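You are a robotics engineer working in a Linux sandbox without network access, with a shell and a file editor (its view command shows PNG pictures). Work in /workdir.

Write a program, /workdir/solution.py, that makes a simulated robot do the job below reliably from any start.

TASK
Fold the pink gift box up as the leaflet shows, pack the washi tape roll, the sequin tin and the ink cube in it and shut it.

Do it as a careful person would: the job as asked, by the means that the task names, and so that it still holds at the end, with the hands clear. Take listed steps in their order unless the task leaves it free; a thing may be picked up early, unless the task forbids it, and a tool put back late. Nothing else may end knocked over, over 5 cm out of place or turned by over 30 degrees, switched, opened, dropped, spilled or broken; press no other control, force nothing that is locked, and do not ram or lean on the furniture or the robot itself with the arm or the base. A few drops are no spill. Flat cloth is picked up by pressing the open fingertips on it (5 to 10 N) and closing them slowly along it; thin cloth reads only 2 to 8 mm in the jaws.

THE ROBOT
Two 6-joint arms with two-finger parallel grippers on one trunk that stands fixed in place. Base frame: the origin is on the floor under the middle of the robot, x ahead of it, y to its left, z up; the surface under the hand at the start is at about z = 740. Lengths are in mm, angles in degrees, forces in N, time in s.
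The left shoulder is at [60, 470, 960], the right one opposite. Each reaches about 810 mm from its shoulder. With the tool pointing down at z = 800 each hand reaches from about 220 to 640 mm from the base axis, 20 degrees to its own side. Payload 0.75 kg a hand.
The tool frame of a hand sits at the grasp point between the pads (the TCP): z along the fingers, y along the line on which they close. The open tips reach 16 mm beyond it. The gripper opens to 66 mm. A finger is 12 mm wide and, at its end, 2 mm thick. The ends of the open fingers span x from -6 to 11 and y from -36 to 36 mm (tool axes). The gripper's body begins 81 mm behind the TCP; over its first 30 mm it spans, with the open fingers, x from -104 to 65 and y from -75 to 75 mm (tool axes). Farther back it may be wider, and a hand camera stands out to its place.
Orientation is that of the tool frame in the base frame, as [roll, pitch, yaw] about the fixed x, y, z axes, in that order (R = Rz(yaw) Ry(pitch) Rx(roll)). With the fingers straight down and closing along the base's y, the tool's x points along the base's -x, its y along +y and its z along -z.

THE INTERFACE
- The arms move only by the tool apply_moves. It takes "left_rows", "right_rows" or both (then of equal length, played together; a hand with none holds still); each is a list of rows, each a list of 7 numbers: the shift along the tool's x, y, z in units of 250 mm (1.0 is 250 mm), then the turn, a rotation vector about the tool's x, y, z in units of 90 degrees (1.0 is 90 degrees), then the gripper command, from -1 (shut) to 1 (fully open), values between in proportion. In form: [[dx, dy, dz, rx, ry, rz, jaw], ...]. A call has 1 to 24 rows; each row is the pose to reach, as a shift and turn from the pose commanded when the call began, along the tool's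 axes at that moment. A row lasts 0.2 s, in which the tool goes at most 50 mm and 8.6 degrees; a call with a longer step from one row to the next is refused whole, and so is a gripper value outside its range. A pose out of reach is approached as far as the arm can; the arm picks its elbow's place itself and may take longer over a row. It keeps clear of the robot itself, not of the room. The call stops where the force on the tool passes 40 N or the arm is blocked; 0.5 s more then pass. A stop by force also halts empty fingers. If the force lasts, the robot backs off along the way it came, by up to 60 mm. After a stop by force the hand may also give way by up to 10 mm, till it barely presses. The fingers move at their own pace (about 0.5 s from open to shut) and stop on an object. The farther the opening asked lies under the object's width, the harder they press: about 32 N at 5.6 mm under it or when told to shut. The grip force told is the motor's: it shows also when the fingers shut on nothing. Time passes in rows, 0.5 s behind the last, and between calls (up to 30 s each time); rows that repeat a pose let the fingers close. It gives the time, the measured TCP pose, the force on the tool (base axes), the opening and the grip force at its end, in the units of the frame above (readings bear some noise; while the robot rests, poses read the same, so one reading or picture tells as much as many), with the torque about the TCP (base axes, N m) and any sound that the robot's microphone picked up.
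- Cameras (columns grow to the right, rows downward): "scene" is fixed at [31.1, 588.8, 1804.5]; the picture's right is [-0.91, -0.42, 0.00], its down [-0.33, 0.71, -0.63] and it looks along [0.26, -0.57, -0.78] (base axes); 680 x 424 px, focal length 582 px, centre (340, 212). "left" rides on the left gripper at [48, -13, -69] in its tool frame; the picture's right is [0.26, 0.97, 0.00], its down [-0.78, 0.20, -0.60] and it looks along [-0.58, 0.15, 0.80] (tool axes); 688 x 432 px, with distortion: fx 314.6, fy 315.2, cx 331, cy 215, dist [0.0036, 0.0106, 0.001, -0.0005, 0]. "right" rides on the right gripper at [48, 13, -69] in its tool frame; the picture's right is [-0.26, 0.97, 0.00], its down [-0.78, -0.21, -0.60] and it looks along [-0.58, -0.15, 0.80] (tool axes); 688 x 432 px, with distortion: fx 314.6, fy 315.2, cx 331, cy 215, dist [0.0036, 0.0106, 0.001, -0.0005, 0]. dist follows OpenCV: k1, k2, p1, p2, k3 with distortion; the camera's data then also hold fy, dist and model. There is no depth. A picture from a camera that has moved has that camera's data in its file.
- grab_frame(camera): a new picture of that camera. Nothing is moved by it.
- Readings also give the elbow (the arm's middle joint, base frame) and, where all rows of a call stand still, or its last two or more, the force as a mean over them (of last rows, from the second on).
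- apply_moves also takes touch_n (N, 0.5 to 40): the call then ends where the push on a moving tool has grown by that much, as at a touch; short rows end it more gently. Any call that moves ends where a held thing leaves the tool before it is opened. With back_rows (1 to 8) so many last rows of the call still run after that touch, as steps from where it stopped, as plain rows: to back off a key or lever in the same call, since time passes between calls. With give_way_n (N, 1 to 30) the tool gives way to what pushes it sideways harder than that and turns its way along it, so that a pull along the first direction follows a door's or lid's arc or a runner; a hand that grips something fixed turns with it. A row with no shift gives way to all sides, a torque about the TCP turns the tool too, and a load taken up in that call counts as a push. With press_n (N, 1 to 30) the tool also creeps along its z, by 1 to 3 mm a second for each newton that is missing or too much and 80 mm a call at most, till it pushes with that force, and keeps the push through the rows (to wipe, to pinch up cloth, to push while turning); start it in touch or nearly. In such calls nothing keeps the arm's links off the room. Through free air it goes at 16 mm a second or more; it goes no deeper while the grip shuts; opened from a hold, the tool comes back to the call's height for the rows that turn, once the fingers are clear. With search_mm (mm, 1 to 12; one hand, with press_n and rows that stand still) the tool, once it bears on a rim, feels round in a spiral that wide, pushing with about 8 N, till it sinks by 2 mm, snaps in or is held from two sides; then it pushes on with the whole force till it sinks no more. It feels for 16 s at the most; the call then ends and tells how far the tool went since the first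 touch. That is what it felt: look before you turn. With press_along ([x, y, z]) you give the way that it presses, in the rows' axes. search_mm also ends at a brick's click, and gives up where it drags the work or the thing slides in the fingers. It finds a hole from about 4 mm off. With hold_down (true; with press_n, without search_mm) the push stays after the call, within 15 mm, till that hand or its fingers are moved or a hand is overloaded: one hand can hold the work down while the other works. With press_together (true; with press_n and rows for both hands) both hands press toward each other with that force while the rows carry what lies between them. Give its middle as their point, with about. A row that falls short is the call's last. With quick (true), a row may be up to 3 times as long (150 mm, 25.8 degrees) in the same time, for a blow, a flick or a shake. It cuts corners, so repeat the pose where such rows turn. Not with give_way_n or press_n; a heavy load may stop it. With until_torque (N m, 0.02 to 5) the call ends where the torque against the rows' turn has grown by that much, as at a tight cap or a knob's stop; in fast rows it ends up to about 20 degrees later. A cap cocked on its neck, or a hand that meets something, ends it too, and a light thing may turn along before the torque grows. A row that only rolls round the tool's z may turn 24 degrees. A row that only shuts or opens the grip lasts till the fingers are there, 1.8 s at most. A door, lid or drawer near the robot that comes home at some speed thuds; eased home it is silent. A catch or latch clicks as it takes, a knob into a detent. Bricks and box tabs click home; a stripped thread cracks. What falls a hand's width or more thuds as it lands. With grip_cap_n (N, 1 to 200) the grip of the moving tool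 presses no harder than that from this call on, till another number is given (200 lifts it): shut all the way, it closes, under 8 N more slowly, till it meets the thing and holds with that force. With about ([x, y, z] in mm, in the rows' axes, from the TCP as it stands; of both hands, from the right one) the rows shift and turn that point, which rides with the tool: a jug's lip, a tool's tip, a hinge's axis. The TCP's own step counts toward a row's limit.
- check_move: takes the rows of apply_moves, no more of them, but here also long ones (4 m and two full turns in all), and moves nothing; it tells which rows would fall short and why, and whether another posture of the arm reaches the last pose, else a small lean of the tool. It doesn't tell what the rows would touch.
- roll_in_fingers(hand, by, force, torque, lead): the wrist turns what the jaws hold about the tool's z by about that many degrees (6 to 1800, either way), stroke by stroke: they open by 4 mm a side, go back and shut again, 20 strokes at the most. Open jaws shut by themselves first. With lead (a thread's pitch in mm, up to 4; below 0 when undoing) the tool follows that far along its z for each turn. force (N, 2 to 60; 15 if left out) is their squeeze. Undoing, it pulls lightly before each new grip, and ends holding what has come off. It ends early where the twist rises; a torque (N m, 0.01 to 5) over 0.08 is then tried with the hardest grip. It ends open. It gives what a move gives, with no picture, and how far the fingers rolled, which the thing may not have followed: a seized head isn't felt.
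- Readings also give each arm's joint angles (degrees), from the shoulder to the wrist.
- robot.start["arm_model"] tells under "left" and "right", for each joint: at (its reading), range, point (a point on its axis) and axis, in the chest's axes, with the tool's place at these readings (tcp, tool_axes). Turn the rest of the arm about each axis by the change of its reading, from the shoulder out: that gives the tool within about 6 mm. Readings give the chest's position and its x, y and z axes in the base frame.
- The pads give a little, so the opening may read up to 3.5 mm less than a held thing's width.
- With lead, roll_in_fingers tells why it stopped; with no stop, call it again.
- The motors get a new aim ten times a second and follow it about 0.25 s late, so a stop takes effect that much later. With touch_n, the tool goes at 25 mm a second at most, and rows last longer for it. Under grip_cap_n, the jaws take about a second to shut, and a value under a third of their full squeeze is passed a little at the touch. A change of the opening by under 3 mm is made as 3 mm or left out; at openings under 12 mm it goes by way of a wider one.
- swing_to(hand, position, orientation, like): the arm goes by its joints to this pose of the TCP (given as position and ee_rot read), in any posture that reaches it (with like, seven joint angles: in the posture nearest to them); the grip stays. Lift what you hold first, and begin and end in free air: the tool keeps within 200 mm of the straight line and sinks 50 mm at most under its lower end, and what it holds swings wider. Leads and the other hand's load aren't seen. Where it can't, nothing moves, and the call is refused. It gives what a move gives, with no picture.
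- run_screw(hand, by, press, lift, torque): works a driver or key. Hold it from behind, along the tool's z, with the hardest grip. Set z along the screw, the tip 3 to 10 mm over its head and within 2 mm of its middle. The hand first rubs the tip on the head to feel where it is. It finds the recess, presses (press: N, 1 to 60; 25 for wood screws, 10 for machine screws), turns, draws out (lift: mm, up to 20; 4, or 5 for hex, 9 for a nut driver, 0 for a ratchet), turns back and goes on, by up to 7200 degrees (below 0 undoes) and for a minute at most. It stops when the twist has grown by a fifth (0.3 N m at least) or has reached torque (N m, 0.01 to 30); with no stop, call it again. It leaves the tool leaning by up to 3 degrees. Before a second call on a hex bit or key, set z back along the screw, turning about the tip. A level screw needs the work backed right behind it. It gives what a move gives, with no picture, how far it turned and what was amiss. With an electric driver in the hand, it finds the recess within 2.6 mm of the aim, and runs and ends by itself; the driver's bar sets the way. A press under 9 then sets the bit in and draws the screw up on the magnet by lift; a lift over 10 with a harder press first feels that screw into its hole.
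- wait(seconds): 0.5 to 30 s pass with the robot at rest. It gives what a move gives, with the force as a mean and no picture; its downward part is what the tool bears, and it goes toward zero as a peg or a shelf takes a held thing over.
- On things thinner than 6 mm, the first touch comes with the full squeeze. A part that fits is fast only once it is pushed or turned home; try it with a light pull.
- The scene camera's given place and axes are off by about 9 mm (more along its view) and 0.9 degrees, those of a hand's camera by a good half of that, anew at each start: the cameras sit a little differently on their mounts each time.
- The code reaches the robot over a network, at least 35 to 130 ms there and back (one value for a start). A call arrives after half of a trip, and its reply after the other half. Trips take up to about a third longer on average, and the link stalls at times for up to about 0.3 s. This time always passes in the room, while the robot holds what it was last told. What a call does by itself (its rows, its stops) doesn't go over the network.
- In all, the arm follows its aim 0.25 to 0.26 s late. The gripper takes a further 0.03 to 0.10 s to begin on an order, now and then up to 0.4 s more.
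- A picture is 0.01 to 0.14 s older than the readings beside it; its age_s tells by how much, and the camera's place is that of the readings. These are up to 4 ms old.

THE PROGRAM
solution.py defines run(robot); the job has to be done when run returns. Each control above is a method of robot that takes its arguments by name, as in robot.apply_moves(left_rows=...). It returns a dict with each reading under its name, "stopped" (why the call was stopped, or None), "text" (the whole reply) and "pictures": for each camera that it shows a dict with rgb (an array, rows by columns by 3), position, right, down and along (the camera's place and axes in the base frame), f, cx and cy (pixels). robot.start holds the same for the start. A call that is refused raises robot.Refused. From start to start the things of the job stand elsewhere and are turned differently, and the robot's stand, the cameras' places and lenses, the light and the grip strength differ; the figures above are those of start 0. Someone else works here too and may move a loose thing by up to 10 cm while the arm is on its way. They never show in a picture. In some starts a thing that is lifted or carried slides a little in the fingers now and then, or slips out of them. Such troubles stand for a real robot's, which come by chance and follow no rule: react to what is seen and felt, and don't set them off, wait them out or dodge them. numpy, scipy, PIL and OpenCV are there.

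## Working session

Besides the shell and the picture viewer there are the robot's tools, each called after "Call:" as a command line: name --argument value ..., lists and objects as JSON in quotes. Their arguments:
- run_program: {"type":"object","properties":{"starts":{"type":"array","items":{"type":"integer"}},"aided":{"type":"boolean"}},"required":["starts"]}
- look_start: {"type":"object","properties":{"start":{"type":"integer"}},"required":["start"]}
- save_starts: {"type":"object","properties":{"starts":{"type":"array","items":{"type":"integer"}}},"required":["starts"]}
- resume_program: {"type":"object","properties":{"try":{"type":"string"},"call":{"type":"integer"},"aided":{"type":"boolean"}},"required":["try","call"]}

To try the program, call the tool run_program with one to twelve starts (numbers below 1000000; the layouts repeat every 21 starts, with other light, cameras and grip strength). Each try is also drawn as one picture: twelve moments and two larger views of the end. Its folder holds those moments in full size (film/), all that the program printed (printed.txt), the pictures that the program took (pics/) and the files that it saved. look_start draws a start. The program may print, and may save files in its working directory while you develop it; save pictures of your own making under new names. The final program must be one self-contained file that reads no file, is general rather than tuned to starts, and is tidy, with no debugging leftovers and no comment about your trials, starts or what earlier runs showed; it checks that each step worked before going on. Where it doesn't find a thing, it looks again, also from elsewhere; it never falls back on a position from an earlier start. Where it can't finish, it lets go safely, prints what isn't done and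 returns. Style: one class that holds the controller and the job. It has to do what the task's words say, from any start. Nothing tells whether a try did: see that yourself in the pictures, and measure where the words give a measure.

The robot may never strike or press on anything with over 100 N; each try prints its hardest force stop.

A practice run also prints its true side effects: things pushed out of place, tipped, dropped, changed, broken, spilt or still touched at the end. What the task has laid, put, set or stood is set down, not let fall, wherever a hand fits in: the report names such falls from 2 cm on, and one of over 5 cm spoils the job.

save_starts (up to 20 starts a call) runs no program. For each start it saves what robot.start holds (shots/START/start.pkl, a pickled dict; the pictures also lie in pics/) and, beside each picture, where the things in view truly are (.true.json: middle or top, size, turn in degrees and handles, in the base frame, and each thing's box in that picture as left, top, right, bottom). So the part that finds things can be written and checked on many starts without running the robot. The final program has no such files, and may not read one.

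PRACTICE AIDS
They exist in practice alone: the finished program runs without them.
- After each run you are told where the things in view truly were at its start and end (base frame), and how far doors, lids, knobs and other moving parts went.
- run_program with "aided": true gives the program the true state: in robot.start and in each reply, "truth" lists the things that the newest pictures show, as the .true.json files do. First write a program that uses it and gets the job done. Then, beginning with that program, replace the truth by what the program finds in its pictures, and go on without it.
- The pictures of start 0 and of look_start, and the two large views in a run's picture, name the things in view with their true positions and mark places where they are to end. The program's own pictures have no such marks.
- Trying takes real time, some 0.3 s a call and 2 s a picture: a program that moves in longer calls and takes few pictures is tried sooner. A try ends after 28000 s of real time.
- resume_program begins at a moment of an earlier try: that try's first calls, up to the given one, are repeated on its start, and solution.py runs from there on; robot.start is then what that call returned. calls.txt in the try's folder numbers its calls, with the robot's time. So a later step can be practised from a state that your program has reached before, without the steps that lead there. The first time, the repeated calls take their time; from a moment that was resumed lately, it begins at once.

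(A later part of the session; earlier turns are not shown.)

```bash
cd /workdir && cat core.py
```

```text
import re
from collections import namedtuple
from geo import *

STICTION = np.array([0.13, 0.8, 0.45, 0.2, 0.2, 0.2])
STIFFNESS = np.array([90, 265, 227, 25, 37, 20.0])
SIGN = {"left": 1, "right": -1}


Stop = namedtuple("Stop", "pose load jaw firm", defaults=((), None, None))


class Failed(Exception):
    """A step of the job that could not be done."""


class Job:
    carrying = False

    def __init__(self, robot):
        self.robot = robot
        self.chain = {h: arm_chain(robot.start, h) for h in HANDS}
        self.offset = {h: np.zeros(6) for h in HANDS}
        self.mount = dict(MOUNT)
        self.jaw = {h: robot.start[h + "_opening"] for h in HANDS}
        self.lead = {h: np.zeros(6) for h in HANDS}
        self.stiction = {h: STICTION.copy() for h in HANDS}
        self.load = {h: np.zeros(6) for h in HANDS}
        self.q, self.aimed, self.order = {}, {}, {}
        self.read(robot.start)
        for hand in HANDS:
            self.anchor(hand)
        self.box, self.angles = None, dict(FLAT)

    # ------------------------------------------------------------ moving

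    def read(self, reply):
        self.reply = reply
        for hand in HANDS:
            R = Rotation.from_euler("xyz", reply[hand + "_ee_rot"], degrees=True).as_matrix()
            told = np.array(reply[hand + "_joint angles"])[JOINTS]
            q, miss = inverse(self.chain[hand], pose(reply[hand + "_position"], R), told)
            self.q[hand] = q if miss < 1 and np.abs(q - told).max() < 1 else told

    def anchor(self, hand):
        """Take the arm to be resting, with the load that is planned for it, where it is read."""
        self.aimed[hand] = self.q[hand].copy()
        self.order[hand] = self.q[hand] + self.lead[hand] + self.strain(hand, self.q[hand], self.load[hand])

    def strain(self, hand, q, load):
        """How far the soft joints give under a force (N) and torque (N mm) at the tool."""
        return np.degrees(load @ forward(self.chain[hand], q)[1] / 1000 / STIFFNESS)

    def exerted(self, hand, q, strain):
        """The force at the tool for which the motors work when the joints give so far."""
        J = forward(self.chain[hand], q)[1] * [[1], [1], [1], [100], [100], [100]]
        return np.linalg.solve(J @ J.T + 100 * np.eye(6), J @ (np.radians(strain) * STIFFNESS * 1000))[:3]

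    def tool(self, hand, q=None):
        q = self.q[hand] if q is None else q
        return forward(self.chain[hand], q + self.offset[hand])[0]

    def joints_for(self, hand, goal, near=None):
        near = self.aimed[hand] if near is None else near
        q, miss = inverse(self.chain[hand], goal, near + self.offset[hand])
        return q - self.offset[hand], miss

    def effort(self, hand, path):
        """How hard a path is to follow from the best posture for its start, and that posture."""
        best = (np.inf, None)
        q, _ = self.joints_for(hand, path[0], np.array([55, 30, 70, 0, 40, 0.0]))
        poses = [blend(a, b, u) for a, b in zip(path, path[1:])
                 for u in np.linspace(0, 1, int(gap(a, b)[1] / 12) + 2)[1:]]
        body = hand_spheres(hand, 0)[12:]
        room = min((room_distance(apply(T, body[:, :3])) - body[:, 3]).min() for T in path)
        for flip in (0, 180, -180):
            for turn in (0, 360, -360):
                start = q * [1, 1, 1, 1, -1 if flip else 1, 1] + [0, 0, 0, flip, 0, turn - flip]
                if np.abs(start).max() > 200 or start[4] < 0:
                    continue
                start, miss = self.joints_for(hand, path[0], start)
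                cost, last = 0.3 * np.abs(start - self.aimed[hand]).sum() + abs(start[3]), start
                stretch, straight = 50 - start[2], start[4]
                for goal in poses:
                    if miss > 3:
                        break
                    following, miss = self.joints_for(hand, goal, last)
                    cost, last = cost + np.abs(following - last).sum(), following
                    stretch, straight = max(stretch, 50 - last[2]), min(straight, last[4])
                cost += 8 * max(stretch, 0) + 15 * max(15 - straight, 0) + 60 * max(8 - room, 0)
                if miss <= 3 and cost < best[0]:
                    best = (cost, start)
        return best

    def choose(self, hand, choices, path_for, penalty=lambda choice: 0):
        """The choice whose path the arm follows most easily, and the posture to start in."""
        rated = [self.effort(hand, path_for(choice)) for choice in choices]
        best = np.argmin([cost + penalty(choice) for (cost, _), choice in zip(rated, choices)])
        if rated[best][1] is None:
            raise Failed(f"the {hand} hand cannot reach {path_for(choices[0])[0][:3, 3].round()}")
        return choices[best], rated[best][1]

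    def posture(self, hand, *path):
        return self.choose(hand, [path], list)[1]

    def plan(self, hand, path, speed):
        """Joint angles a row apart along a path, with the leads for friction and push.

        A path holds tool poses, pairs of a pose and the force to exert there, or
        joint angles to swing to.
        """
        q, lead, load, jaw = self.aimed[hand], self.lead[hand], self.load[hand], self.jaw[hand]
        steps = []
        for goal, force, opening, firm in (p if isinstance(p, Stop) else Stop(p) for p in path):
            force, opening = np.r_[force, np.zeros(6)][:6], jaw if opening is None else opening
            first, here, swing = q, self.tool(hand, q), goal.ndim == 1
            u, stride = 0.0, 1.0
            while u < 1:
                v = min(1.0, u + stride)
                following, miss = ((first + (goal - first) * v, 0) if swing else
                                   self.joints_for(hand, blend(here, goal, v), q))
                distance, angle = gap(self.tool(hand, q), self.tool(hand, following))
                excess = max(distance / (0.2 * speed), angle / min(6.0, 0.08 * speed),
                             np.abs(following - q).max() / 10, abs(opening - jaw) * (v - u) / 16,
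                             np.linalg.norm((force - load)[:3]) * (v - u) / 4)
                if excess > 1 and v - u > 0.004:
                    stride = (v - u) / min(excess * 1.05, 4)
                    continue
                if miss > 8 or max(distance / 40, angle / 7.5) > 1:
                    raise Failed(f"the {hand} hand cannot reach {goal[:3, 3].round()}")
                lead = np.clip(lead + 12 * (following - q), -self.stiction[hand], self.stiction[hand])
                q, u, now = following, v, load + (force - load) * v
                if firm:
                    push = -self.exerted(hand, q, lead + self.strain(hand, q, now))[2]
                    now[2] += push - np.clip(push, *firm)
                last = steps[-1][2] if steps else self.load[hand]
                for share in np.linspace(0, 1, int(abs(now[2] - last[2]) / 6) + 2)[1:]:
                    steps.append((q, lead, last + (now - last) * share, jaw + (opening - jaw) * v))
                stride *= min(2, 0.95 / max(excess, 0.1))
            load, jaw = force, opening
        for i in range(len(steps) - 2, -1, -1):
            if abs(steps[i][3] - steps[i + 1][3]) < 3.2:
                steps[i] = (*steps[i][:3], steps[i + 1][3])
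        return steps

    def move(self, speed=140, jaw=None, free=True, rest=1, options=None, **paths):
        """Take one or both hands along their paths; true unless something stopped them."""
        self.jaw.update(jaw or {})
        plans = {hand: self.plan(hand, path, speed) for hand, path in paths.items()}
        count, first, slips = max(map(len, plans.values())) + rest, 0, 0
        while first < count:
            rows = {}
            for hand, plan in plans.items():
                base = inv(forward(self.chain[hand], self.order[hand])[0])
                rows[hand + "_rows"] = []
                for i in range(first, min(count, first + 24)):
                    q, lead, self.load[hand], self.jaw[hand] = plan[min(i, len(plan) - 1)]
                    strain = self.strain(hand, q, self.load[hand])
                    step = base @ forward(self.chain[hand], q + lead + strain)[0]
                    rows[hand + "_rows"].append(
                        [*step[:3, 3] / 250, *rotvec(step[:3, :3]) / 90,
                         min(self.jaw[hand] / 33 - 1, 1.0) if self.jaw[hand] >= 6 else -1.0])
                self.aimed[hand], self.lead[hand], self.order[hand] = q, lead, q + lead + strain
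            self.read(self.robot.apply_moves(**rows, **(options or {})))
            stopped = self.reply["stopped"] or "out of reach" in self.reply["text"]
            slipped = re.search(r"row (\d+).*left the tool", self.reply["stopped"] or "")
            if slipped and not self.carrying and slips < 4:
                first, slips = first + max(int(slipped[1]) - 2, 0), slips + 1
                self.order.update({hand: self.q[hand].copy() for hand in plans})
            elif stopped:
                break
            else:
                first += 24
        for hand in plans:
            if stopped:
                self.lead[hand], self.load[hand] = np.zeros(6), np.zeros(6)
            if stopped or (free and not self.load[hand].any()):
                self.anchor(hand)
        if stopped:
            raise Failed(self.reply["stopped"] or "a pose was out of reach")

    def spheres(self, hand, q, opening):
        """Spheres that fill out a hand and its forearm, as their middles and radii."""
        model, T = hand_spheres(hand, opening), self.tool(hand, q)
        wrist, chain = apply(T, (0, 0, -200)), self.chain[hand]
        elbow = chain["points"][2]
        for i in (1, 0):
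            elbow = apply(turn_about(chain["points"][i], chain["axes"][i], q[i] - chain["at"][i]), elbow)
        if self.carrying and hand == "right":
            model = np.vstack([model, (3, 0, 12, 27)])
        forearm = np.linspace(wrist, elbow, 6)[1:]
        return np.vstack([apply(T, model[:, :3]), forearm]), np.r_[model[:, 3], np.full(5, 38)]

    def clearances(self, hand, postures, opening):
        """At each posture, a hand's distances from the card, the room and the other hand."""
        other, poses = HANDS[hand == "left"], panel_poses(self.angles)
        theirs, sizes = self.spheres(other, self.aimed[other], self.jaw[other])
        for q in postures:
            points, radii = self.spheres(hand, q, opening)
            card = np.inf if self.box is None else card_distance(poses, apply(inv(self.box), points))
            apart = (np.linalg.norm(points[:, None] - theirs, axis=2) - sizes).min(1)
            yield [(d - radii).min() for d in (card, np.minimum(room_distance(points), points[:, 2] - TABLE_Z), apart)]

    def route(self, hand, goal, opening):
        """Postures that lead to one, clear of everything: directly, or raised at either end."""
        def raised(q, lift):
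            T = self.tool(hand, q)
            inward = unit((self.chain[hand]["points"][1] - T[:3, 3]) * (1, 1, 0))
            return self.joints_for(hand, shifted(T, lift * Z + inward * max(lift - 60, 0)), q)[0]

        start, best = self.aimed[hand], (-np.inf, None)
        needed = np.minimum(np.min(list(self.clearances(hand, [start, goal], opening)), 0) - 3, (22, 15, 25))
        for lifts in ((0, 0), (50, 0), (0, 50), (50, 50), (110, 50), (50, 110), (110, 110), (170, 110), (170, 170)):
            way = [start, raised(start, lifts[0]), raised(goal, lifts[1]), goal]
            postures = [q for a, b in zip(way, way[1:]) for q in np.linspace(a, b, int(np.abs(b - a).max() / 5) + 2)]
            spare = (np.min(list(self.clearances(hand, postures, opening)), 0) - needed).min()
            best = max(best, (spare, [q for q, lift in zip(way[1:3], lifts) if lift] + [goal]), key=lambda b: b[0])
            if spare >= 0:
                break
        if best[0] < 0: print("! route", hand, round(best[0]), needed)
        return best[1]

    def swing(self, hand, posture, opening, *then):
        """Take a hand through free air to a posture, and on along a path."""
        way = self.route(hand, posture, max(opening, self.jaw[hand]))
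        self.move(speed=175, **{hand: [Stop(q, jaw=opening) for q in way]})
        if then:
            self.move(**{hand: list(then)})

    def settling(self, *a):
        pass

    def park(self, hand):
        s = SIGN[hand]
        self.swing(hand, self.posture(hand, pose((330, s * 290, 980), aim(-s * 40, 15))), 66)

    def settle(self, hand, goal, within=0.8):
        """Bring a hand accurately to a pose, aiming beyond it where the joints stick."""
        beyond, last = np.zeros(3), None
        for _ in range(5):
            distance, angle = gap(self.tool(hand), goal)
            if distance < within and angle < 1:
                break
            error = (goal - self.tool(hand))[:3, 3]
            if last is not None:
                stuck = (error * last > 0) & (np.abs(error) > 0.6 * np.abs(last))
                beyond = np.where(stuck, np.clip(beyond + error, -5, 5), 0)
            last = error
            self.settling(hand, error, angle)
            self.anchor(hand)
            before = self.lead[hand]
            self.move(speed=60, free=False, **{hand: [Stop(shifted(goal, beyond), self.load[hand])]})
            if not self.load[hand].any():
                turned = np.abs(self.lead[hand] - before) > 1.4 * self.stiction[hand]
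                overshoot = (self.q[hand] - self.aimed[hand]) * np.sign(self.lead[hand]) * turned
                self.stiction[hand] = np.clip(self.stiction[hand] - 0.35 * overshoot, 0.3 * STICTION, 1.5 * STICTION)
                self.lead[hand] = np.clip(self.lead[hand], -self.stiction[hand], self.stiction[hand])
                self.anchor(hand)

    # ------------------------------------------------------------ seeing

    def look(self, hand):
        view = analyse(self.robot.grab_frame(camera=hand)["pictures"][hand])
        view.update(hand=hand, q=self.q.get(hand), opening=self.reply.get(hand + "_opening"))
        return view

    def camera(self, view):
        hand = view.get("hand")
        if hand in HANDS:
            return self.tool(hand, view["q"]) @ self.mount[hand]
        return pose(view["position"], np.transpose([view["right"], view["down"], view["along"]]))

    def viewpoint(self, hand, target, R, distance):
        """The tool pose that shows a target in the clear part of the picture."""
        sight = unit([-0.36, 0.1 * SIGN[hand], 0.93])
        return pose(target - R @ (MOUNT[hand][:3, 3] + distance * sight), R)

    def fit_mount(self, hand, views):
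        """Place the camera on the hand from the outline of the open fingers."""
        grey = np.max([v["light"] for v in views], 0)
        points, along, outward = finger_outline(np.median([v["opening"] for v in views]))
        shift = np.zeros(3)
        for reach in (40, 25, 12, 6, 3):
            T = inv(shifted(MOUNT[hand], shift))
            pixels, normals = image_normals(views[0], apply(T, points), along @ T[:3, :3].T,
                                            outward @ T[:3, :3].T)
            found, rise = step_edges(-np.minimum(grey, 0.7), pixels, normals, reach)
            good = rise > 0.12

            def errors(mount):
                offsets = project(views[0], apply(inv(mount), points)) - found
                return (offsets * normals).sum(1)[good]

            shift = least_squares(lambda s: np.r_[softened(
                errors(shifted(MOUNT[hand], s)), reach / 4), s / 10], shift).x
        return shift, errors

    def calibrate(self, views, place):
        """Fit joint offsets, camera mounts and the blank's place to pictures of it."""
        fingers, x = {}, np.r_[np.zeros(24), place]
        for k, hand in enumerate(HANDS):
            x[12 * k + 6:12 * k + 9], fingers[hand] = self.fit_mount(
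                hand, [v for v in views if v["hand"] == hand])
        spread = np.tile([0.7, 0.7, 0.7, 2.5, 2.5, 2.5, 5, 5, 5, 0.5, 0.5, 0.5], 2)
        poses = panel_poses(FLAT)

        def adopt(x):
            for k, hand in enumerate(HANDS):
                self.offset[hand] = x[12 * k:12 * k + 6]
                self.mount[hand] = nudged(MOUNT[hand], x[12 * k + 6:12 * k + 12])
            self.box = on_table(*x[24:])

        def errors(x):
            adopt(x)
            seen = [softened(edge_errors(v, inv(self.box) @ self.camera(v), poses, m), scale) / 2
                    for v, m in zip(views, matches)]
            return np.concatenate(seen + [softened(fingers[h](self.mount[h]), 0.5) for h in HANDS]
                                  + [x[:24] / spread])

        adopt(x)
        matches = [self.lock_on(view)[1] for view in views]
        for scale in (8, 2, 0.7, 0.7):
            x = least_squares(errors, x, max_nfev=8).x
            adopt(x)
            if scale < 1:
                matches = [card_edges(v, inv(self.box) @ self.camera(v), FLAT, 4) for v in views]
        return [edge_errors(v, inv(self.box) @ self.camera(v), poses, m) for v, m in zip(views, matches)]

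    def lock_on(self, view):
        """Match the flat blank in one picture whose camera is known only roughly."""
        camera = self.camera(view)
        place, score = find_blank([(view, camera)])
        start = inv(on_table(*place)) @ camera
        poses, change = panel_poses(FLAT), np.zeros(6)
        for reach in (20, 12, 8, 4):
            matches = card_edges(view, nudged(start, change), FLAT, reach)
            change = least_squares(lambda c: np.r_[
                softened(edge_errors(view, nudged(start, c), poses, matches), reach / 5),
                c / [5, 5, 5, 1.5, 1.5, 1.5]], change, max_nfev=10).x
        return nudged(start, change), matches

    def survey(self):
        first = [dict(analyse(p), hand=h, q=self.q.get(h)) for h, p in self.robot.start["pictures"].items()]
        place, score = find_blank([(v, self.camera(v)) for v in first])
        box, views = on_table(*place), []
        for hand in HANDS:
            s, other = SIGN[hand], HANDS[SIGN[hand] > 0]
            self.move(**{other: [pose((330, -s * 290, 980), aim(s * 40, 15))]}, jaw={other: 66})
            for heading, lean, roll, distance, y in ((50, 12, 0, 290, -30), (55, 25, 70, 270, -20),
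                                                     (55, 25, -70, 270, -20), (80, 35, 0, 220, -20),
                                                     (25, 20, 20, 200, 0)):
                target = apply(box, (0, y - 45 * (s < 0), 0))
                goal = self.viewpoint(hand, target, aim(-s * heading, lean, s * roll), distance)
                while self.joints_for(hand, goal)[1] > 0.5:
                    goal = shifted(goal, 10 * unit(self.chain[hand]["points"][1] - goal[:3, 3]))
                self.move(**{hand: [goal]}, jaw={hand: 66})
                views.append(self.look(hand))
        return views, place

    def locate(self, views, free=(), reaches=(28, 16, 8, 4, 4)):
        """Fit the box's place, and the angles of the named creases, to pictures."""
        cameras, before = [self.camera(v) for v in views], dict(self.angles)
        first = np.r_[self.box[:2, 3], rotvec(self.box[:3, :3])[2], [before[n] for n in free]]
        spread = np.r_[30, 30, 10, np.full(len(free), 15)]

        def adopt(x):
            self.box, self.angles = on_table(*x[:3]), {**before, **dict(zip(free, x[3:]))}

        def errors(x):
            adopt(x)
            poses = panel_poses(self.angles)
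            return np.concatenate([edge_errors(v, inv(self.box) @ c, poses, m)
                                   for v, c, m in zip(views, cameras, matches)])

        x = first
        for reach in reaches:
            matches = [card_edges(v, inv(self.box) @ c, self.angles, reach) for v, c in zip(views, cameras)]
            x = least_squares(lambda x: np.r_[softened(errors(x), reach / 4), (x - first) / spread],
                              x, max_nfev=8).x
            adopt(x)
        return errors(x), matches

    focus = {"left": 25, "right": -25}

    def lookout(self, hand):
        s = SIGN[hand]
        heading = rotvec(self.box[:3, :3])[2] - s * 62
        return self.viewpoint(hand, apply(self.box, (0, self.focus[hand], 10)), aim(heading, 22), 290)

    def inspect(self, free=()):
        self.move(**{h: [Stop(self.posture(h, self.lookout(h)), jaw=66)] for h in HANDS})
        return self.locate([self.look(h) for h in HANDS], free)
```

```bash
cd /workdir && cat job.py
```

```text
from core import *



def sin(degrees):
    return np.sin(np.radians(degrees))


def cos(degrees):
    return np.cos(np.radians(degrees))


def tool_axes(fingers, closing, back):
    """The tool's axes from where the fingers point and close; the camera is on the side of back."""
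    z = unit(fingers)
    x = unit(np.cross(closing, z))
    x = x if x @ back > 0 else -x
    return np.transpose([x, np.cross(z, x), z])


def placed(R, on_tool, point):
    """The tool pose that brings a point of the tool to a point."""
    return pose(np.asarray(point, float) - R @ on_tool, R)


def finger_points(sides=(-1, 1)):
    """Points on the shut fingers, or on one, in the tool frame; the first is the middle of the tips."""
    return np.array([(3, 0, TIP)] + [(x, side * y, TIP - u) for u in range(0, 40, 2) for side in sides
                                     for x in (-2 - 0.19 * u, 8.1 + 0.21 * u) for y in (0.3, 1.6 + 0.43 * u)])


class Fold(Job):
    def bring(self, goal):
        """Drag the box to a place, with one hand on its floor and one on its lid."""
        holds = {"left": finger_at(aim(-82, 20, 90), (0, 0, 3.5)),
                 "right": finger_at(aim(82, 20, -90), (0, -190, 3.5))}
        start = self.box
        above = {h: [start @ T @ pose((0, 0, -d)) for d in (80, 8)] for h, T in holds.items()}
        self.move(**{h: [Stop(self.posture(h, *way, goal @ holds[h]), jaw=0), way[1]] for h, way in above.items()})
        self.move(speed=40, rest=2, **{h: [Stop(start @ T, -9 * Z)] for h, T in holds.items()})
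        holds = {h: pose(apply(inv(start), self.tool(h)[:3, 3]), T[:3, :3]) for h, T in holds.items()}
        for _ in range(4):
            ways = {h: (goal @ T - self.tool(h))[:3, 3] * (1, 1, 0) for h, T in holds.items()}
            self.trace("bring", *HANDS)
            if max(map(np.linalg.norm, ways.values())) < 2.5:
                break
            self.move(speed=40, rest=2, **{h: [Stop(blend(start, goal, u) @ T, 5 * unit(ways[h]) - 9 * Z)
                                               for u in np.linspace(0, 1, 5)] for h, T in holds.items()})
            start = goal
        ends = {h: self.tool(h) for h in HANDS}
        self.move(speed=80, **{h: [Stop(T, -9 * Z), T, T @ pose((0, 0, -80))] for h, T in ends.items()})
        self.box = goal

    def trace(self, tag, *hands):
        pass

    def crease(self, name, along=0.0, angles={}):
        """A frame on a crease: x along it, y to the panel as it lay flat, z the way it folds."""
        parent, point, axis, _ = PANELS[name]
        return self.panel(parent, angles) @ pose(
            np.r_[point, CARD / 2] + along * np.abs(axis), np.transpose([axis, np.cross(Z, axis), Z]))

    def pinch_up(self, hand, name, along, width, behind, lean, back, tilt, squeeze):
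        """Raise a panel off the table between a fingertip behind its crease and one on its edge."""
        C, start = self.crease(name, along), self.angles[name]
        back = C[:3, :3].T @ back
        heel, wide = np.array([0, -behind, CARD / 2]), width + behind
        corner = 8 if lean else 3

        def at(angle, out=0.0, height=0.0):
            span = rot(X, angle) @ (0, width, -CARD / 2) - heel
            slant = np.interp(angle, (30, 56), (lean, min(lean, 6)))
            R = tool_axes(np.cross(unit(span), X) * cos(slant) - np.sign(back[0]) * X * sin(slant), span, back)
            finger = (corner, -np.sign(R[:, 1] @ span) * np.linalg.norm(span) / 2, TIP)
            return C @ placed(R, finger, heel + (0, out, height + width * max(-sin(angle), 0)))

        def pressed(angle, push, inward, out=0.0):
            T, force = at(angle, out), C[:3, :3] @ (0, -inward, -push)
            bearing = heel + np.interp(angle, (-3, 0, 3), (wide, 0.35 * wide, 0)) * Y
            twist = np.cross(apply(C, bearing) - T[:3, 3], force) + np.clip(angle, 0, 20) * 6 * C[:3, 0]
            return Stop(T, np.r_[force, twist], firm=(push + 6, push + 12) if push > 10 else None)

        self.move(**{hand: [Stop(self.posture(hand, at(-1, 2, 60), at(0), at(tilt)), jaw=wide + 4), at(-1, 2, 7)]})
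        self.settle(hand, at(-1, 2, 4))
        self.move(speed=25, **{hand: [pressed(-1, 3, 0, 2), pressed(0, 15, 0, 2)]})
        self.trace("down", hand)
        self.move(jaw={hand: 0}, rest=2, options=dict(grip_cap_n=squeeze), **{hand: [pressed(0, 15, 0, 0.5)]})
        self.trace("shut", hand)
        C = shifted(C, (self.tool(hand) - at(0))[:3, 3] * (1, 1, 0))
        for angles in np.array_split(np.linspace(1.5, tilt, int(tilt / 1.8)), int(tilt / 16)):
            self.move(speed=80, **{hand: [pressed(a, 15, 0, np.interp(a, (0, 30, 55), (0, 1, -2))) for a in angles]})
            self.trace("up", hand)
            if self.reply[hand + "_opening"] < width - 10:
                self.move(**{hand: [self.tool(hand), shifted(self.tool(hand), 70 * Z)]})
                return False
            self.angles[name] = max(start, 0.45 * (start + angles[-1] - 11))
        self.read(self.robot.wait(seconds=4))
        self.angles[name] = 0.62 * (start + tilt - 11)
        rest = self.angles[name] - start
        self.move(speed=90, **{hand: [pressed(a, 10, 0) for a in np.linspace(tilt, rest + 4, 4)]})
        self.move(speed=90, **{hand: [Stop(at(rest, 0, 2), jaw=wide + 12), at(max(rest - 8, 0), 0, 65)]})
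        return True

    def holding(self, C, angle, reach, slant, back, off=0.0):
        """The tool pose that holds a panel from its edge, the tips so far from the crease."""
        P = C @ pose(R=rot(X, angle))
        along = np.sign(C[:3, 0] @ back) * X
        R = tool_axes(-Y * cos(slant) - along * sin(slant), Z, along)
        return P @ finger_at(R, (0, reach + 5 * abs(sin(slant)), off))

    def grip_and_turn(self, hand, name, along, width, back, top):
        """Take a half-raised panel between the fingers and turn it to an angle, from which it springs back."""
        C, start = self.crease(name, along), self.angles[name]
        steep, rest = np.clip(start + 25, 68, 90), max(0.6 * (top - 11), start)
        depth = min((width * sin(start) - 3) / sin(steep), width - 21)

        def around(slant, angle, opening, out=0.0, clear=0.0):
            turn = steep - angle
            return Stop(self.holding(C, steep, width * cos(turn) - depth + out, slant, back,
                                     opening / 2 - width * sin(turn) - CARD / 2 - clear), jaw=opening)

        def held(slant, angle, out=0.0):
            return self.holding(C, angle, width - depth + out, slant, back)

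        wide = min(depth * np.tan(np.radians(steep - start)) + 22, 60)
        slant, posture = self.choose(
            hand, range(-16, 41, 8), penalty=lambda slant: 3 * abs(slant - 8),
            path_for=lambda slant: [around(slant, start, wide, depth + 12, 9).pose, held(slant, steep), held(slant, top)])
        print("!", name, "slant", slant, posture)
        self.move(**{hand: [Stop(posture, jaw=wide), around(slant, start, wide, 0, 9)]})
        way = [around(slant, a, depth * np.tan(np.radians(steep - a)) + CARD) for a in np.linspace(start, steep, 4)]
        self.move(speed=50, rest=3, options=dict(grip_cap_n=200), **{hand: way[:-1] + [way[-1]._replace(jaw=0)]})
        self.trace("closed", hand)
        self.move(speed=110, rest=8, **{hand: [Stop(held(slant, a), -2 * Z) for a in np.linspace(steep, top, 6)]})
        self.trace("turned", hand)
        last = max(rest, 76)
        self.move(speed=110, **{hand: [held(slant, a) for a in np.linspace(top, last, 5)]
                                + [Stop(held(slant, last), jaw=30), held(slant, last, depth + 30)]})
        self.angles[name] = rest

    def press_over(self, hand, name, spot, R, top, force):
        """Push a standing panel over with the shut fingers, to an angle from which it springs back."""
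        start = self.angles[name]

        def at(angle, clear=0.0):
            push = force * np.clip((angle - start) / (top - start), 0, 1)
            return Stop(self.touching(name, {name: angle}, R, spot, clear), push * self.panel(name, {name: angle})[:3, 2])

        first = at(start, 9).pose
        self.move(**{hand: [Stop(self.posture(hand, shifted(first, 45 * Z), first, at(top).pose), jaw=0), first]})
        self.settle(hand, first, 2)
        for part in np.array_split(np.linspace(start, top, 12), 3):
            self.move(speed=60, **{hand: [at(a) for a in part]})
            self.trace("part", hand)
        self.settle(hand, at(top).pose, 1)
        self.trace("top", hand)
        self.read(self.robot.wait(seconds=6))
        self.angles[name] = rest = 0.655 * (top - 11)
        self.move(speed=80, **{hand: [at(a) for a in np.linspace(top, rest, 6)]
                               + [at(rest, 10).pose, shifted(at(rest, 10).pose, 45 * Z)]})

    def hold_floor(self, hand, y, push, x=0.0, lean=30):
        """Pin the floor, or the lid while it lies flat, to the table with the shut fingers."""
        s = SIGN[hand]
        T = self.box @ finger_at(aim(-s * 82, lean, s * 90), (x, y, 3.5))
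        above = [T @ pose((0, 0, -d)) for d in (75, 8)]
        self.move(**{hand: [Stop(self.posture(hand, *above), jaw=0), above[1]]})
        self.settle(hand, above[1], 2)
        self.move(speed=50, **{hand: [T, Stop(T, -push * Z)]})

    def withdraw(self, hand, distance=75):
        T = self.tool(hand)
        self.move(**{hand: [T, T @ pose((0, 0, -distance))]})

    def panel(self, name, angles):
        return self.box @ panel_poses({**self.angles, **angles})[name]

    def touching(self, name, angles, R, spot, clear=0.0, sides=(-1, 1)):
        """The tool pose at which the shut fingers, their tips over a spot of a panel, touch its outside."""
        P = self.panel(name, angles)
        finger = finger_points(sides) @ (P[:3, :3].T @ R).T
        finger += np.r_[spot, 0] - finger[0]
        depth = finger[within(HULLS[name], finger[:, :2]), 2].max()
        return finger_at(R, apply(P, np.r_[spot, -depth - clear]))

    def fold_ear(self, hand, name, top):
        """Sweep an ear in with one finger and squeeze it towards its wall with the other."""
        sx, sy = np.sign(PANELS[name][3][0])
        spot, start, wall = (sx * 92, sy * 107), self.angles[name], PANELS[name][0]

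        def at(bearing, angle, force=0.0, clear=0.0):
            R = self.box[:3, :3] @ aim(np.degrees(np.arctan2(-sy * sin(bearing), -sx * cos(bearing))), 52)
            side = np.sign(R[:, 1] @ self.box[:3, 0]) * sx
            outward = side * R[:, 1]
            finger = apply(self.touching(name, {name: max(angle, 90)}, R, spot, 0, [-side]), finger_points([0]))
            for opening in np.arange(12, 60, 0.25):
                other = apply(inv(self.panel(wall, {})), finger + opening * outward)
                if not (within(HULLS[wall], other[:, :2], 1.5) & (other[:, 2] > 0)).any():
                    break
            opening += np.interp(angle, (90, 115, 157), (5, 1, -1.5)) if angle > 100 else 0
            opening = opening if angle > 100 else np.interp(angle, (0, 50), (14, 48))
            push = force * self.panel(name, {name: angle})[:3, 2]
            push -= np.interp(angle, (105, 125), (0, 1)) * (push @ outward) * outward
            T = self.touching(name, {name: angle}, R, spot, clear, [-side])
            return Stop(shifted(T, outward * opening / 2), push, opening)

        def approach(bearing):
            return shifted(at(bearing, start, 0, 8).pose, 65 * Z)

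        bearing, posture = self.choose(
            hand, (90, 80, 100, 110), penalty=lambda bearing: 4 * abs(bearing - 90),
            path_for=lambda b: [approach(b), at(b, start, 0, 8).pose] + [at(b, a).pose for a in (20, 65, top)])
        print("!", name, bearing, posture, [round(at(bearing, a).jaw) for a in (90, 101, 115, 130, 145, top)])
        first = at(bearing, start, 0, 8)
        self.move(**{hand: [Stop(posture, jaw=first.jaw), first]})
        self.settle(hand, first.pose, 2)
        for part in (np.linspace(start, 50, 8), np.linspace(60, 110, 6), np.linspace(118, top, 5)):
            self.move(speed=60, options=dict(grip_cap_n=200), **{hand: [at(bearing, a, 1 + a / 50) for a in part]})
            self.trace("part", hand)
        self.settle(hand, at(bearing, top).pose, 1.5)
        self.trace("top", hand)
        self.read(self.robot.wait(seconds=5))
        self.angles[name] = 0.655 * (top - 11)
        way = [at(bearing, a, f) for a, f in zip(np.linspace(top, 75, 6), np.linspace(3.5, 0, 6))]
        self.move(speed=80, **{hand: way + [shifted(way[-1].pose, 60 * Z)]})

    def roll_front(self):
        """Raise the front wall, roll the inner wall over the ears and squeeze its tabs home."""
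        hand, start, B = "left", self.angles["rim"] + self.angles["inner"], self.box[:3, :3]

        def axes(lean):
            return B @ tool_axes(-Z * cos(lean) - Y * sin(lean), Y * cos(lean) - Z * sin(lean), -X)

        def shape(front, roll):
            rim = min(roll - min(10, roll - start), 90)
            return {"front": front, "rim": rim, "inner": roll - rim}

        def pushing(front, roll, reach, lean, opening, force, clear=0.0):
            angles, R = shape(front, roll), axes(lean)
            T = self.touching("inner", angles, R, (0, 123.3 + reach), clear)
            T = shifted(T, Z * max(0, TABLE_Z + 2 - apply(T, finger_points())[:, 2].min()))
            outward = R[:, 1] * np.sign(R[:, 1] @ B[:, 1])
            return Stop(shifted(T, outward * opening / 2), force * self.panel("inner", angles)[:3, 2], opening)

        def astride(roll, reach, force, spare):
            R = axes(0)
            tip = apply(self.panel("inner", shape(90, roll)), (0, 123.3 + reach, 0))
            opening = 73 + spare - apply(inv(self.box), tip)[1]
            return Stop(finger_at(R, tip, -np.sign(R[:, 1] @ B[:, 1]) * opening / 2), B @ (0, spare / 3, -force), opening)

        first = pushing(0, start, 30, 52, 0, 0, 3).pose
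        outside = shifted(first, B @ (0, 25, 4))
        rising = [pushing(*p) for p in (
            (0, start, 28, 52, 0, 0.5), (15, start + 12, 26, 52, 0, 1), (30, start + 18, 26, 52, 0, 1.2),
            (45, start + 22, 27, 48, 14, 1.5), (60, start + 28, 28, 42, 36, 2), (78, 62, 30, 30, 52, 2.5),
            (90, 80, 30, 18, 56, 3), (90, 105, 30, 6, 54, 4))]
        down = [astride(*p) for p in ((122, 30, 4, 6), (138, 29, 4, 2), (152, 28, 3, 0))]
        posture = self.posture(hand, shifted(outside, 50 * Z), first, rising[-1].pose, down[-1].pose)
        self.move(options=dict(grip_cap_n=200), **{hand: [Stop(posture, jaw=0), outside]})
        self.settle(hand, outside, 1.5)
        self.moving = ("front", "rim", "inner")
        self.move(speed=70, **{hand: rising + down})
        self.trace("push", hand)

        def gripping(y, z):
            return self.box @ finger_at(B.T @ axes(0), (0, y, z))

        self.load[hand] = np.zeros(6)
        self.anchor(hand)
        self.move(speed=50, **{hand: [Stop(gripping(60, 20), jaw=31), gripping(60, 14)]})
        self.settle(hand, gripping(60, 12), 1.5)
        pin = self.tool("right")
        self.move(speed=50, rest=6, options=dict(grip_cap_n=25),
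                  **{hand: [Stop(gripping(62, 12), jaw=26), Stop(gripping(66, 12), jaw=0)]})
        for push in (6, 12, 18):
            self.trace("shut", hand)
            if self.reply[hand + "_opening"] < 10.5:
                break
            self.move(speed=50, rest=3, left=[Stop(gripping(67, 12), B @ (0, push, 0))],
                      right=[Stop(pin, B @ (0, -0.7 * push, -22))])
        self.heard = ""
        self.move(speed=50, rest=6, options=dict(grip_cap_n=10), left=[Stop(gripping(68, 11), B @ (0, 4, -22))])
        self.trace("down", hand)
        self.move(speed=50, left=[gripping(68, 8)], right=[Stop(pin, -18 * Z)])
        self.move(speed=80, options=dict(grip_cap_n=200), left=[Stop(gripping(66, 12), jaw=24), gripping(66, 58)])
        self.move(speed=80, left=[Stop(gripping(66, 56), jaw=0)])
        self.settle(hand, gripping(66, 54), 1.5)
        self.move(speed=50, rest=3, left=[gripping(66, 50), Stop(gripping(66, 49), -10 * Z)])
        self.trace("seated", hand)
        self.move(left=[gripping(66, 50), gripping(66, 90)])
        self.angles.update({"front": 90, "rim": 90, "inner": 90})
        self.moving = ()

    def take_front(self):
        """Take the box by its double front wall."""
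        T = self.box @ finger_at(tool_axes(X * sin(40) - Z * cos(40), Y, -X), (0, 68, 20))
        above = shifted(T, 34 * Z)
        self.swing("left", self.posture("left", shifted(T, 80 * Z), T), 32, above)
        self.settle("left", above, 1.5)
        self.move(speed=70, left=[T])
        self.settle("left", T, 1.5)
        self.move(rest=4, options=dict(grip_cap_n=200), left=[Stop(T, jaw=0)])
        self.handle = inv(self.box) @ self.tool("left")
        self.trace("front", "left")

    def slide_to(self, goal):
        """Slide the box by its front wall to a place and hold it down there."""
        self.move(speed=60, left=[blend(self.box, goal, u) @ self.handle for u in np.linspace(0, 1, 5)])
        self.settle("left", goal @ self.handle, 1.5)
        self.move(left=[Stop(goal @ self.handle, -12 * Z)])
        self.box = goal

    def raise_back(self, goal):
        """Tip the box till its lid can be taken, set it down again and lift the back wall upright."""
        def tipped(angle):
            return self.box @ turn_about(np.array([0, 73, 0.0]), X, -angle)

        def held(slant, box, back, lid, flap, out=0.0):
            C = self.crease("flap", -10, {"back": back, "lid": lid})
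            return box @ inv(self.box) @ self.holding(C, flap, 13, slant, -X) @ pose((0, 0, -out))

        slant, posture = self.choose("right", range(0, 41, 10), lambda s: [
            held(s, tipped(15), -3, 0, 17, 60), held(s, tipped(15), -3, 0, 17), held(s, goal, 91, 22, -13)])
        print("! back", slant, posture)
        first, shares = held(slant, tipped(15), -3, 0, 17), np.linspace(0, 1, 16)
        self.move(speed=60, left=[tipped(15 * u) @ self.handle for u in shares[::5]])
        self.trace("tipped", "left")
        self.swing("right", posture, 50, first)
        self.settle("right", first, 2)
        self.move(rest=3, options=dict(grip_cap_n=200), right=[Stop(first, jaw=0)])
        self.trace("gripped", "right")
        self.move(left=[tipped(15 - 15 * u) @ self.handle for u in shares],
                  right=[held(slant, tipped(15 - 15 * u), 28 * u - 3, 10 * u, 17 - 14 * u) for u in shares])
        self.trace("lowered", "right")
        places = [blend(self.box, goal, u) for u in shares]
        self.move(left=[Stop(box @ self.handle, -4 * Z) for box in places],
                  right=[held(slant, box, 25 + 45 * u, 10 + 4 * u, 3 - 8 * u) for box, u in zip(places, shares)])
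        self.slide_to(goal)
        self.move(speed=110, right=[held(slant, goal, 70 + 21 * u, 14 + 8 * u, -5 - 8 * u) for u in shares[::5]])
        self.trace("upright", "right")
        self.read(self.robot.wait(seconds=5))
        self.angles.update(back=48, lid=6)
        self.move(speed=110, right=[held(slant, goal, 91 - 43 * u, 22 - 16 * u, 13 * u - 13) for u in shares[::3]]
                  + [Stop(held(slant, goal, 48, 6, 0), jaw=40), held(slant, goal, 48, 6, 0, 55)])

    def turn_leaf(self, name, along, reach, back, slants, top, give=(0, 0)):
        """Take a wing or the flap of the raised lid and turn it in, while the lid gives way so far."""
        start, lean, bend = self.angles[name], self.angles["back"], self.angles["lid"]
        rest = 0.655 * (top - 11)

        def held(slant, angle, out=0.0):
            share = np.clip((angle - rest) / (top - rest), 0, 1)
            C = self.crease(name, along, {"back": lean - give[0] * share, "lid": bend - give[1] * share})
            return self.holding(C, angle, reach, slant, back) @ pose((0, 0, -out))

        slant, posture = self.choose("right", slants, lambda s: [held(s, start, 55)] + [
            held(s, a) for a in np.linspace(start, top, 6)])
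        print("!", name, slant, posture)
        self.swing("right", posture, 30, held(slant, start))
        self.settle("right", held(slant, start), 1.5)
        self.trace("around", "right")
        self.move(rest=3, options=dict(grip_cap_n=200), right=[Stop(held(slant, start), jaw=0)])
        self.moving = (name,)
        for part in np.array_split(np.linspace(start, top, 16), 2):
            self.move(speed=110, right=[held(slant, a) for a in part])
            self.trace("turned", "right")
        self.read(self.robot.wait(seconds=5))
        self.angles[name] = rest
        self.move(speed=110, right=[held(slant, a) for a in np.linspace(top, rest, 6)]
                  + [Stop(held(slant, rest), jaw=22), held(slant, rest, 60)])
        self.moving = ()

    def overbend(self, name, along, width, back, slants, top):
        """Hold a standing wing or flap between its edge and its crease and turn it well past upright."""
        C, start, rest = self.crease(name, along), self.angles[name], 0.655 * (top - 11)

        def held(slant, angle, out=0.0):
            return self.holding(C, angle - 95, -11, slant, back, width / 2 - 1) @ pose((0, 0, -out))

        slant, posture = self.choose("right", slants, lambda s: [held(s, start, 55), held(s, start), held(s, top)])
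        print("!", name, slant, posture)
        self.swing("right", posture, width + 22, held(slant, start))
        self.settle("right", held(slant, start), 1.5)
        self.trace("around", "right")
        self.move(rest=5, options=dict(grip_cap_n=14), right=[Stop(held(slant, start), jaw=0)])
        self.trace("turned", "right")
        self.moving = (name,)
        for part in np.array_split(np.linspace(start, top, 12), 3):
            self.move(speed=90, right=[held(slant, a) for a in part])
            self.trace("turned", "right")
        self.read(self.robot.wait(seconds=5))
        self.angles[name] = rest
        self.move(speed=90, right=[held(slant, a) for a in np.linspace(top, rest, 5)])
        self.move(right=[Stop(held(slant, rest), jaw=width + 22), held(slant, rest, 55)], jaw={"right": width})
        self.moving = ()

    def let_go_of_front(self):
        T = self.box @ self.handle
        self.move(speed=90, left=[T, Stop(T, jaw=26), shifted(T, 70 * Z)])

    def pack(self, centre, yaw, width, square, spot):
        """Take a thing from the table and set it down at a spot of the box's floor."""
        def grasp(way):
            return finger_at(aim(*way), np.r_[centre, TABLE_Z + 6] + 2 * rot(Z, way[0])[:, 0])

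        def laid(way):
            return self.box @ finger_at(aim(90, way[1]), np.r_[spot, CARD + 6] + 2 * Y)

        natural = np.degrees(np.arctan2(*(centre - self.chain["right"]["points"][1][:2])[::-1]))
        heading = natural + 15 + ((yaw - natural - 15 + 45) % 90 - 45 if square else 0)
        way, posture = self.choose("right", [(heading, lean) for lean in (12, 18, 24, 30)], lambda w: [
            shifted(grasp(w), 70 * Z), grasp(w), shifted(grasp(w), 150 * Z), shifted(laid(w), 120 * Z), laid(w)],
            penalty=lambda w: 12 * w[1])
        print("! pack", way, posture)
        T, L = grasp(way), laid(way)
        self.swing("right", posture, 66)
        self.trace("above", "right")
        self.picking = True
        self.move(right=[shifted(T, 26 * Z)])
        self.settle("right", shifted(T, 26 * Z), 1.5)
        self.trace("over", "right")
        self.move(speed=60, right=[T])
        self.settle("right", T, 1.5)
        self.move(rest=4, options=dict(grip_cap_n=200), right=[Stop(T, jaw=0)])
        self.trace("gripped", "right")
        self.carrying = True
        self.jaw["right"] = 0
        self.move(right=[shifted(T, 45 * Z)])
        self.swing("right", self.posture("right", shifted(L, 60 * Z), L), 0)
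        self.settle("right", shifted(L, 55 * Z), 1.5)
        self.trace("carried", "right")
        self.move(speed=50, right=[shifted(L, 4 * Z), Stop(shifted(L, -Z), -3 * Z)])
        self.trace("down", "right")
        self.carrying = self.picking = False
        self.move(speed=70, right=[Stop(L, jaw=width), Stop(L, jaw=width + 8), L, shifted(L, 70 * Z)])

    def at_rim(self, y, z):
        return self.box @ finger_at(aim(-90, 45), (0, y, z))

    def pushing_lid(self, back, lid, clear=0.0, reach=None):
        """The tool pose at which the shut fingers touch the lid's outside."""
        lean = np.interp(back + lid, (60, 120, 180), (55, 48, 40))
        reach = reach or np.interp(back + lid, (60, 120, 150), (115, 95, 78))
        return self.touching("lid", {"back": back, "lid": lid}, self.box[:3, :3] @ aim(85, lean, 90),
                             (0, -116.6 - reach), clear)

    def shut_lid(self):
        """Bring the lid down till its flap stands on the rim, nudge the flap in and press the lid home."""
        back, lid, inward = self.angles["back"], self.angles["lid"], -self.box[:3, 1]
        self.swing("left", self.posture("left", self.at_rim(65, 110), self.at_rim(61, 52)), 0, self.at_rim(65, 58))
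        self.settle("left", self.at_rim(65, 58), 1)
        self.move(speed=40, left=[self.at_rim(65, 52), Stop(self.at_rim(65, 52), -12 * Z)])
        way = [self.pushing_lid(b, a) for b, a in ((back, lid), (60, 12), (78, 17), (90, 36), (90, 48), (90, 58))
               if b + a >= back + lid]
        first = self.pushing_lid(back, lid, 22)
        self.swing("right", self.posture("right", shifted(first, 30 * inward + 80 * Z), first, *way), 0,
                   shifted(first, 30 * inward), first)
        for T in way:
            self.move(speed=60, right=[T])
            self.trace("lid", "right")
        self.move(speed=60, left=[self.at_rim(65, 52), self.at_rim(70, 60), self.at_rim(110, 90)])

        def astride(lid, flap, clear=0.0):
            P = self.panel("lid", {"back": 90, "lid": lid})
            lower = apply(inv(P) @ self.panel("flap", {"back": 90, "lid": lid, "flap": flap}), (0, -275.8, 0))
            span = np.array([0, np.sqrt(42 ** 2 - lower[2] ** 2), -lower[2]])
            R = tool_axes(np.cross(X, span), span, -X)
            return P @ finger_at(R, lower + span / 2) @ pose((0, 0, -clear))

        def pressing(lid):
            R = self.box[:3, :3] @ aim(-90, 8, -90)
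            return finger_at(R, apply(self.panel("lid", {"back": 90, "lid": lid}), (0, -214, 0)),
                             30 * np.sign(R[:, 1] @ inward))

        def behind(clear):
            return self.box @ finger_at(aim(90, 45), (0, -77 - clear, 33))

        self.angles.update(back=90, lid=58)
        flap = self.angles["flap"]
        self.swing("left", self.posture("left", astride(58, flap, 40), astride(78, 105)), 42, astride(58, flap, 10))
        self.settle("left", astride(58, flap, 10), 1.5)
        self.move(speed=50, left=[astride(58, flap), Stop(astride(66, flap), -Z)])
        self.trace("lid", "left")
        self.angles.update(lid=66)
        self.move(right=[self.pushing_lid(90, 58, 20)])
        self.swing("right", self.posture("right", shifted(behind(25), 30 * Z), behind(0)), 60, behind(10))
        self.settle("right", behind(10), 1.5)
        self.move(speed=40, right=[behind(0)])
        self.settle("right", behind(0), 1.5)
        self.trace("lid", "right")
        self.move(speed=30, rest=2, left=[astride(68, 85), Stop(astride(70, 105), 2 * inward)])
        self.trace("lid", "left")
        self.settle("left", astride(70, 105), 1.5)
        self.trace("lid", "left", "right")
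        self.move(speed=30, rest=2, left=[Stop(astride(78, 102), 2 * inward - 2 * Z)])
        self.trace("lid", "left")
        self.move(speed=50, left=[Stop(pressing(78), -2 * Z, 60)])
        self.trace("lid", "left")
        self.move(speed=40, rest=3, left=[Stop(pressing(92), -6 * Z)], right=[behind(0), behind(4)])
        self.trace("lid", "left")
        self.read(self.robot.wait(seconds=5))
        self.move(speed=60, left=[pressing(92), shifted(pressing(92), 50 * Z)], right=[behind(40)])
        self.trace("lid", "left")
        self.angles.update(back=89, lid=91)
```

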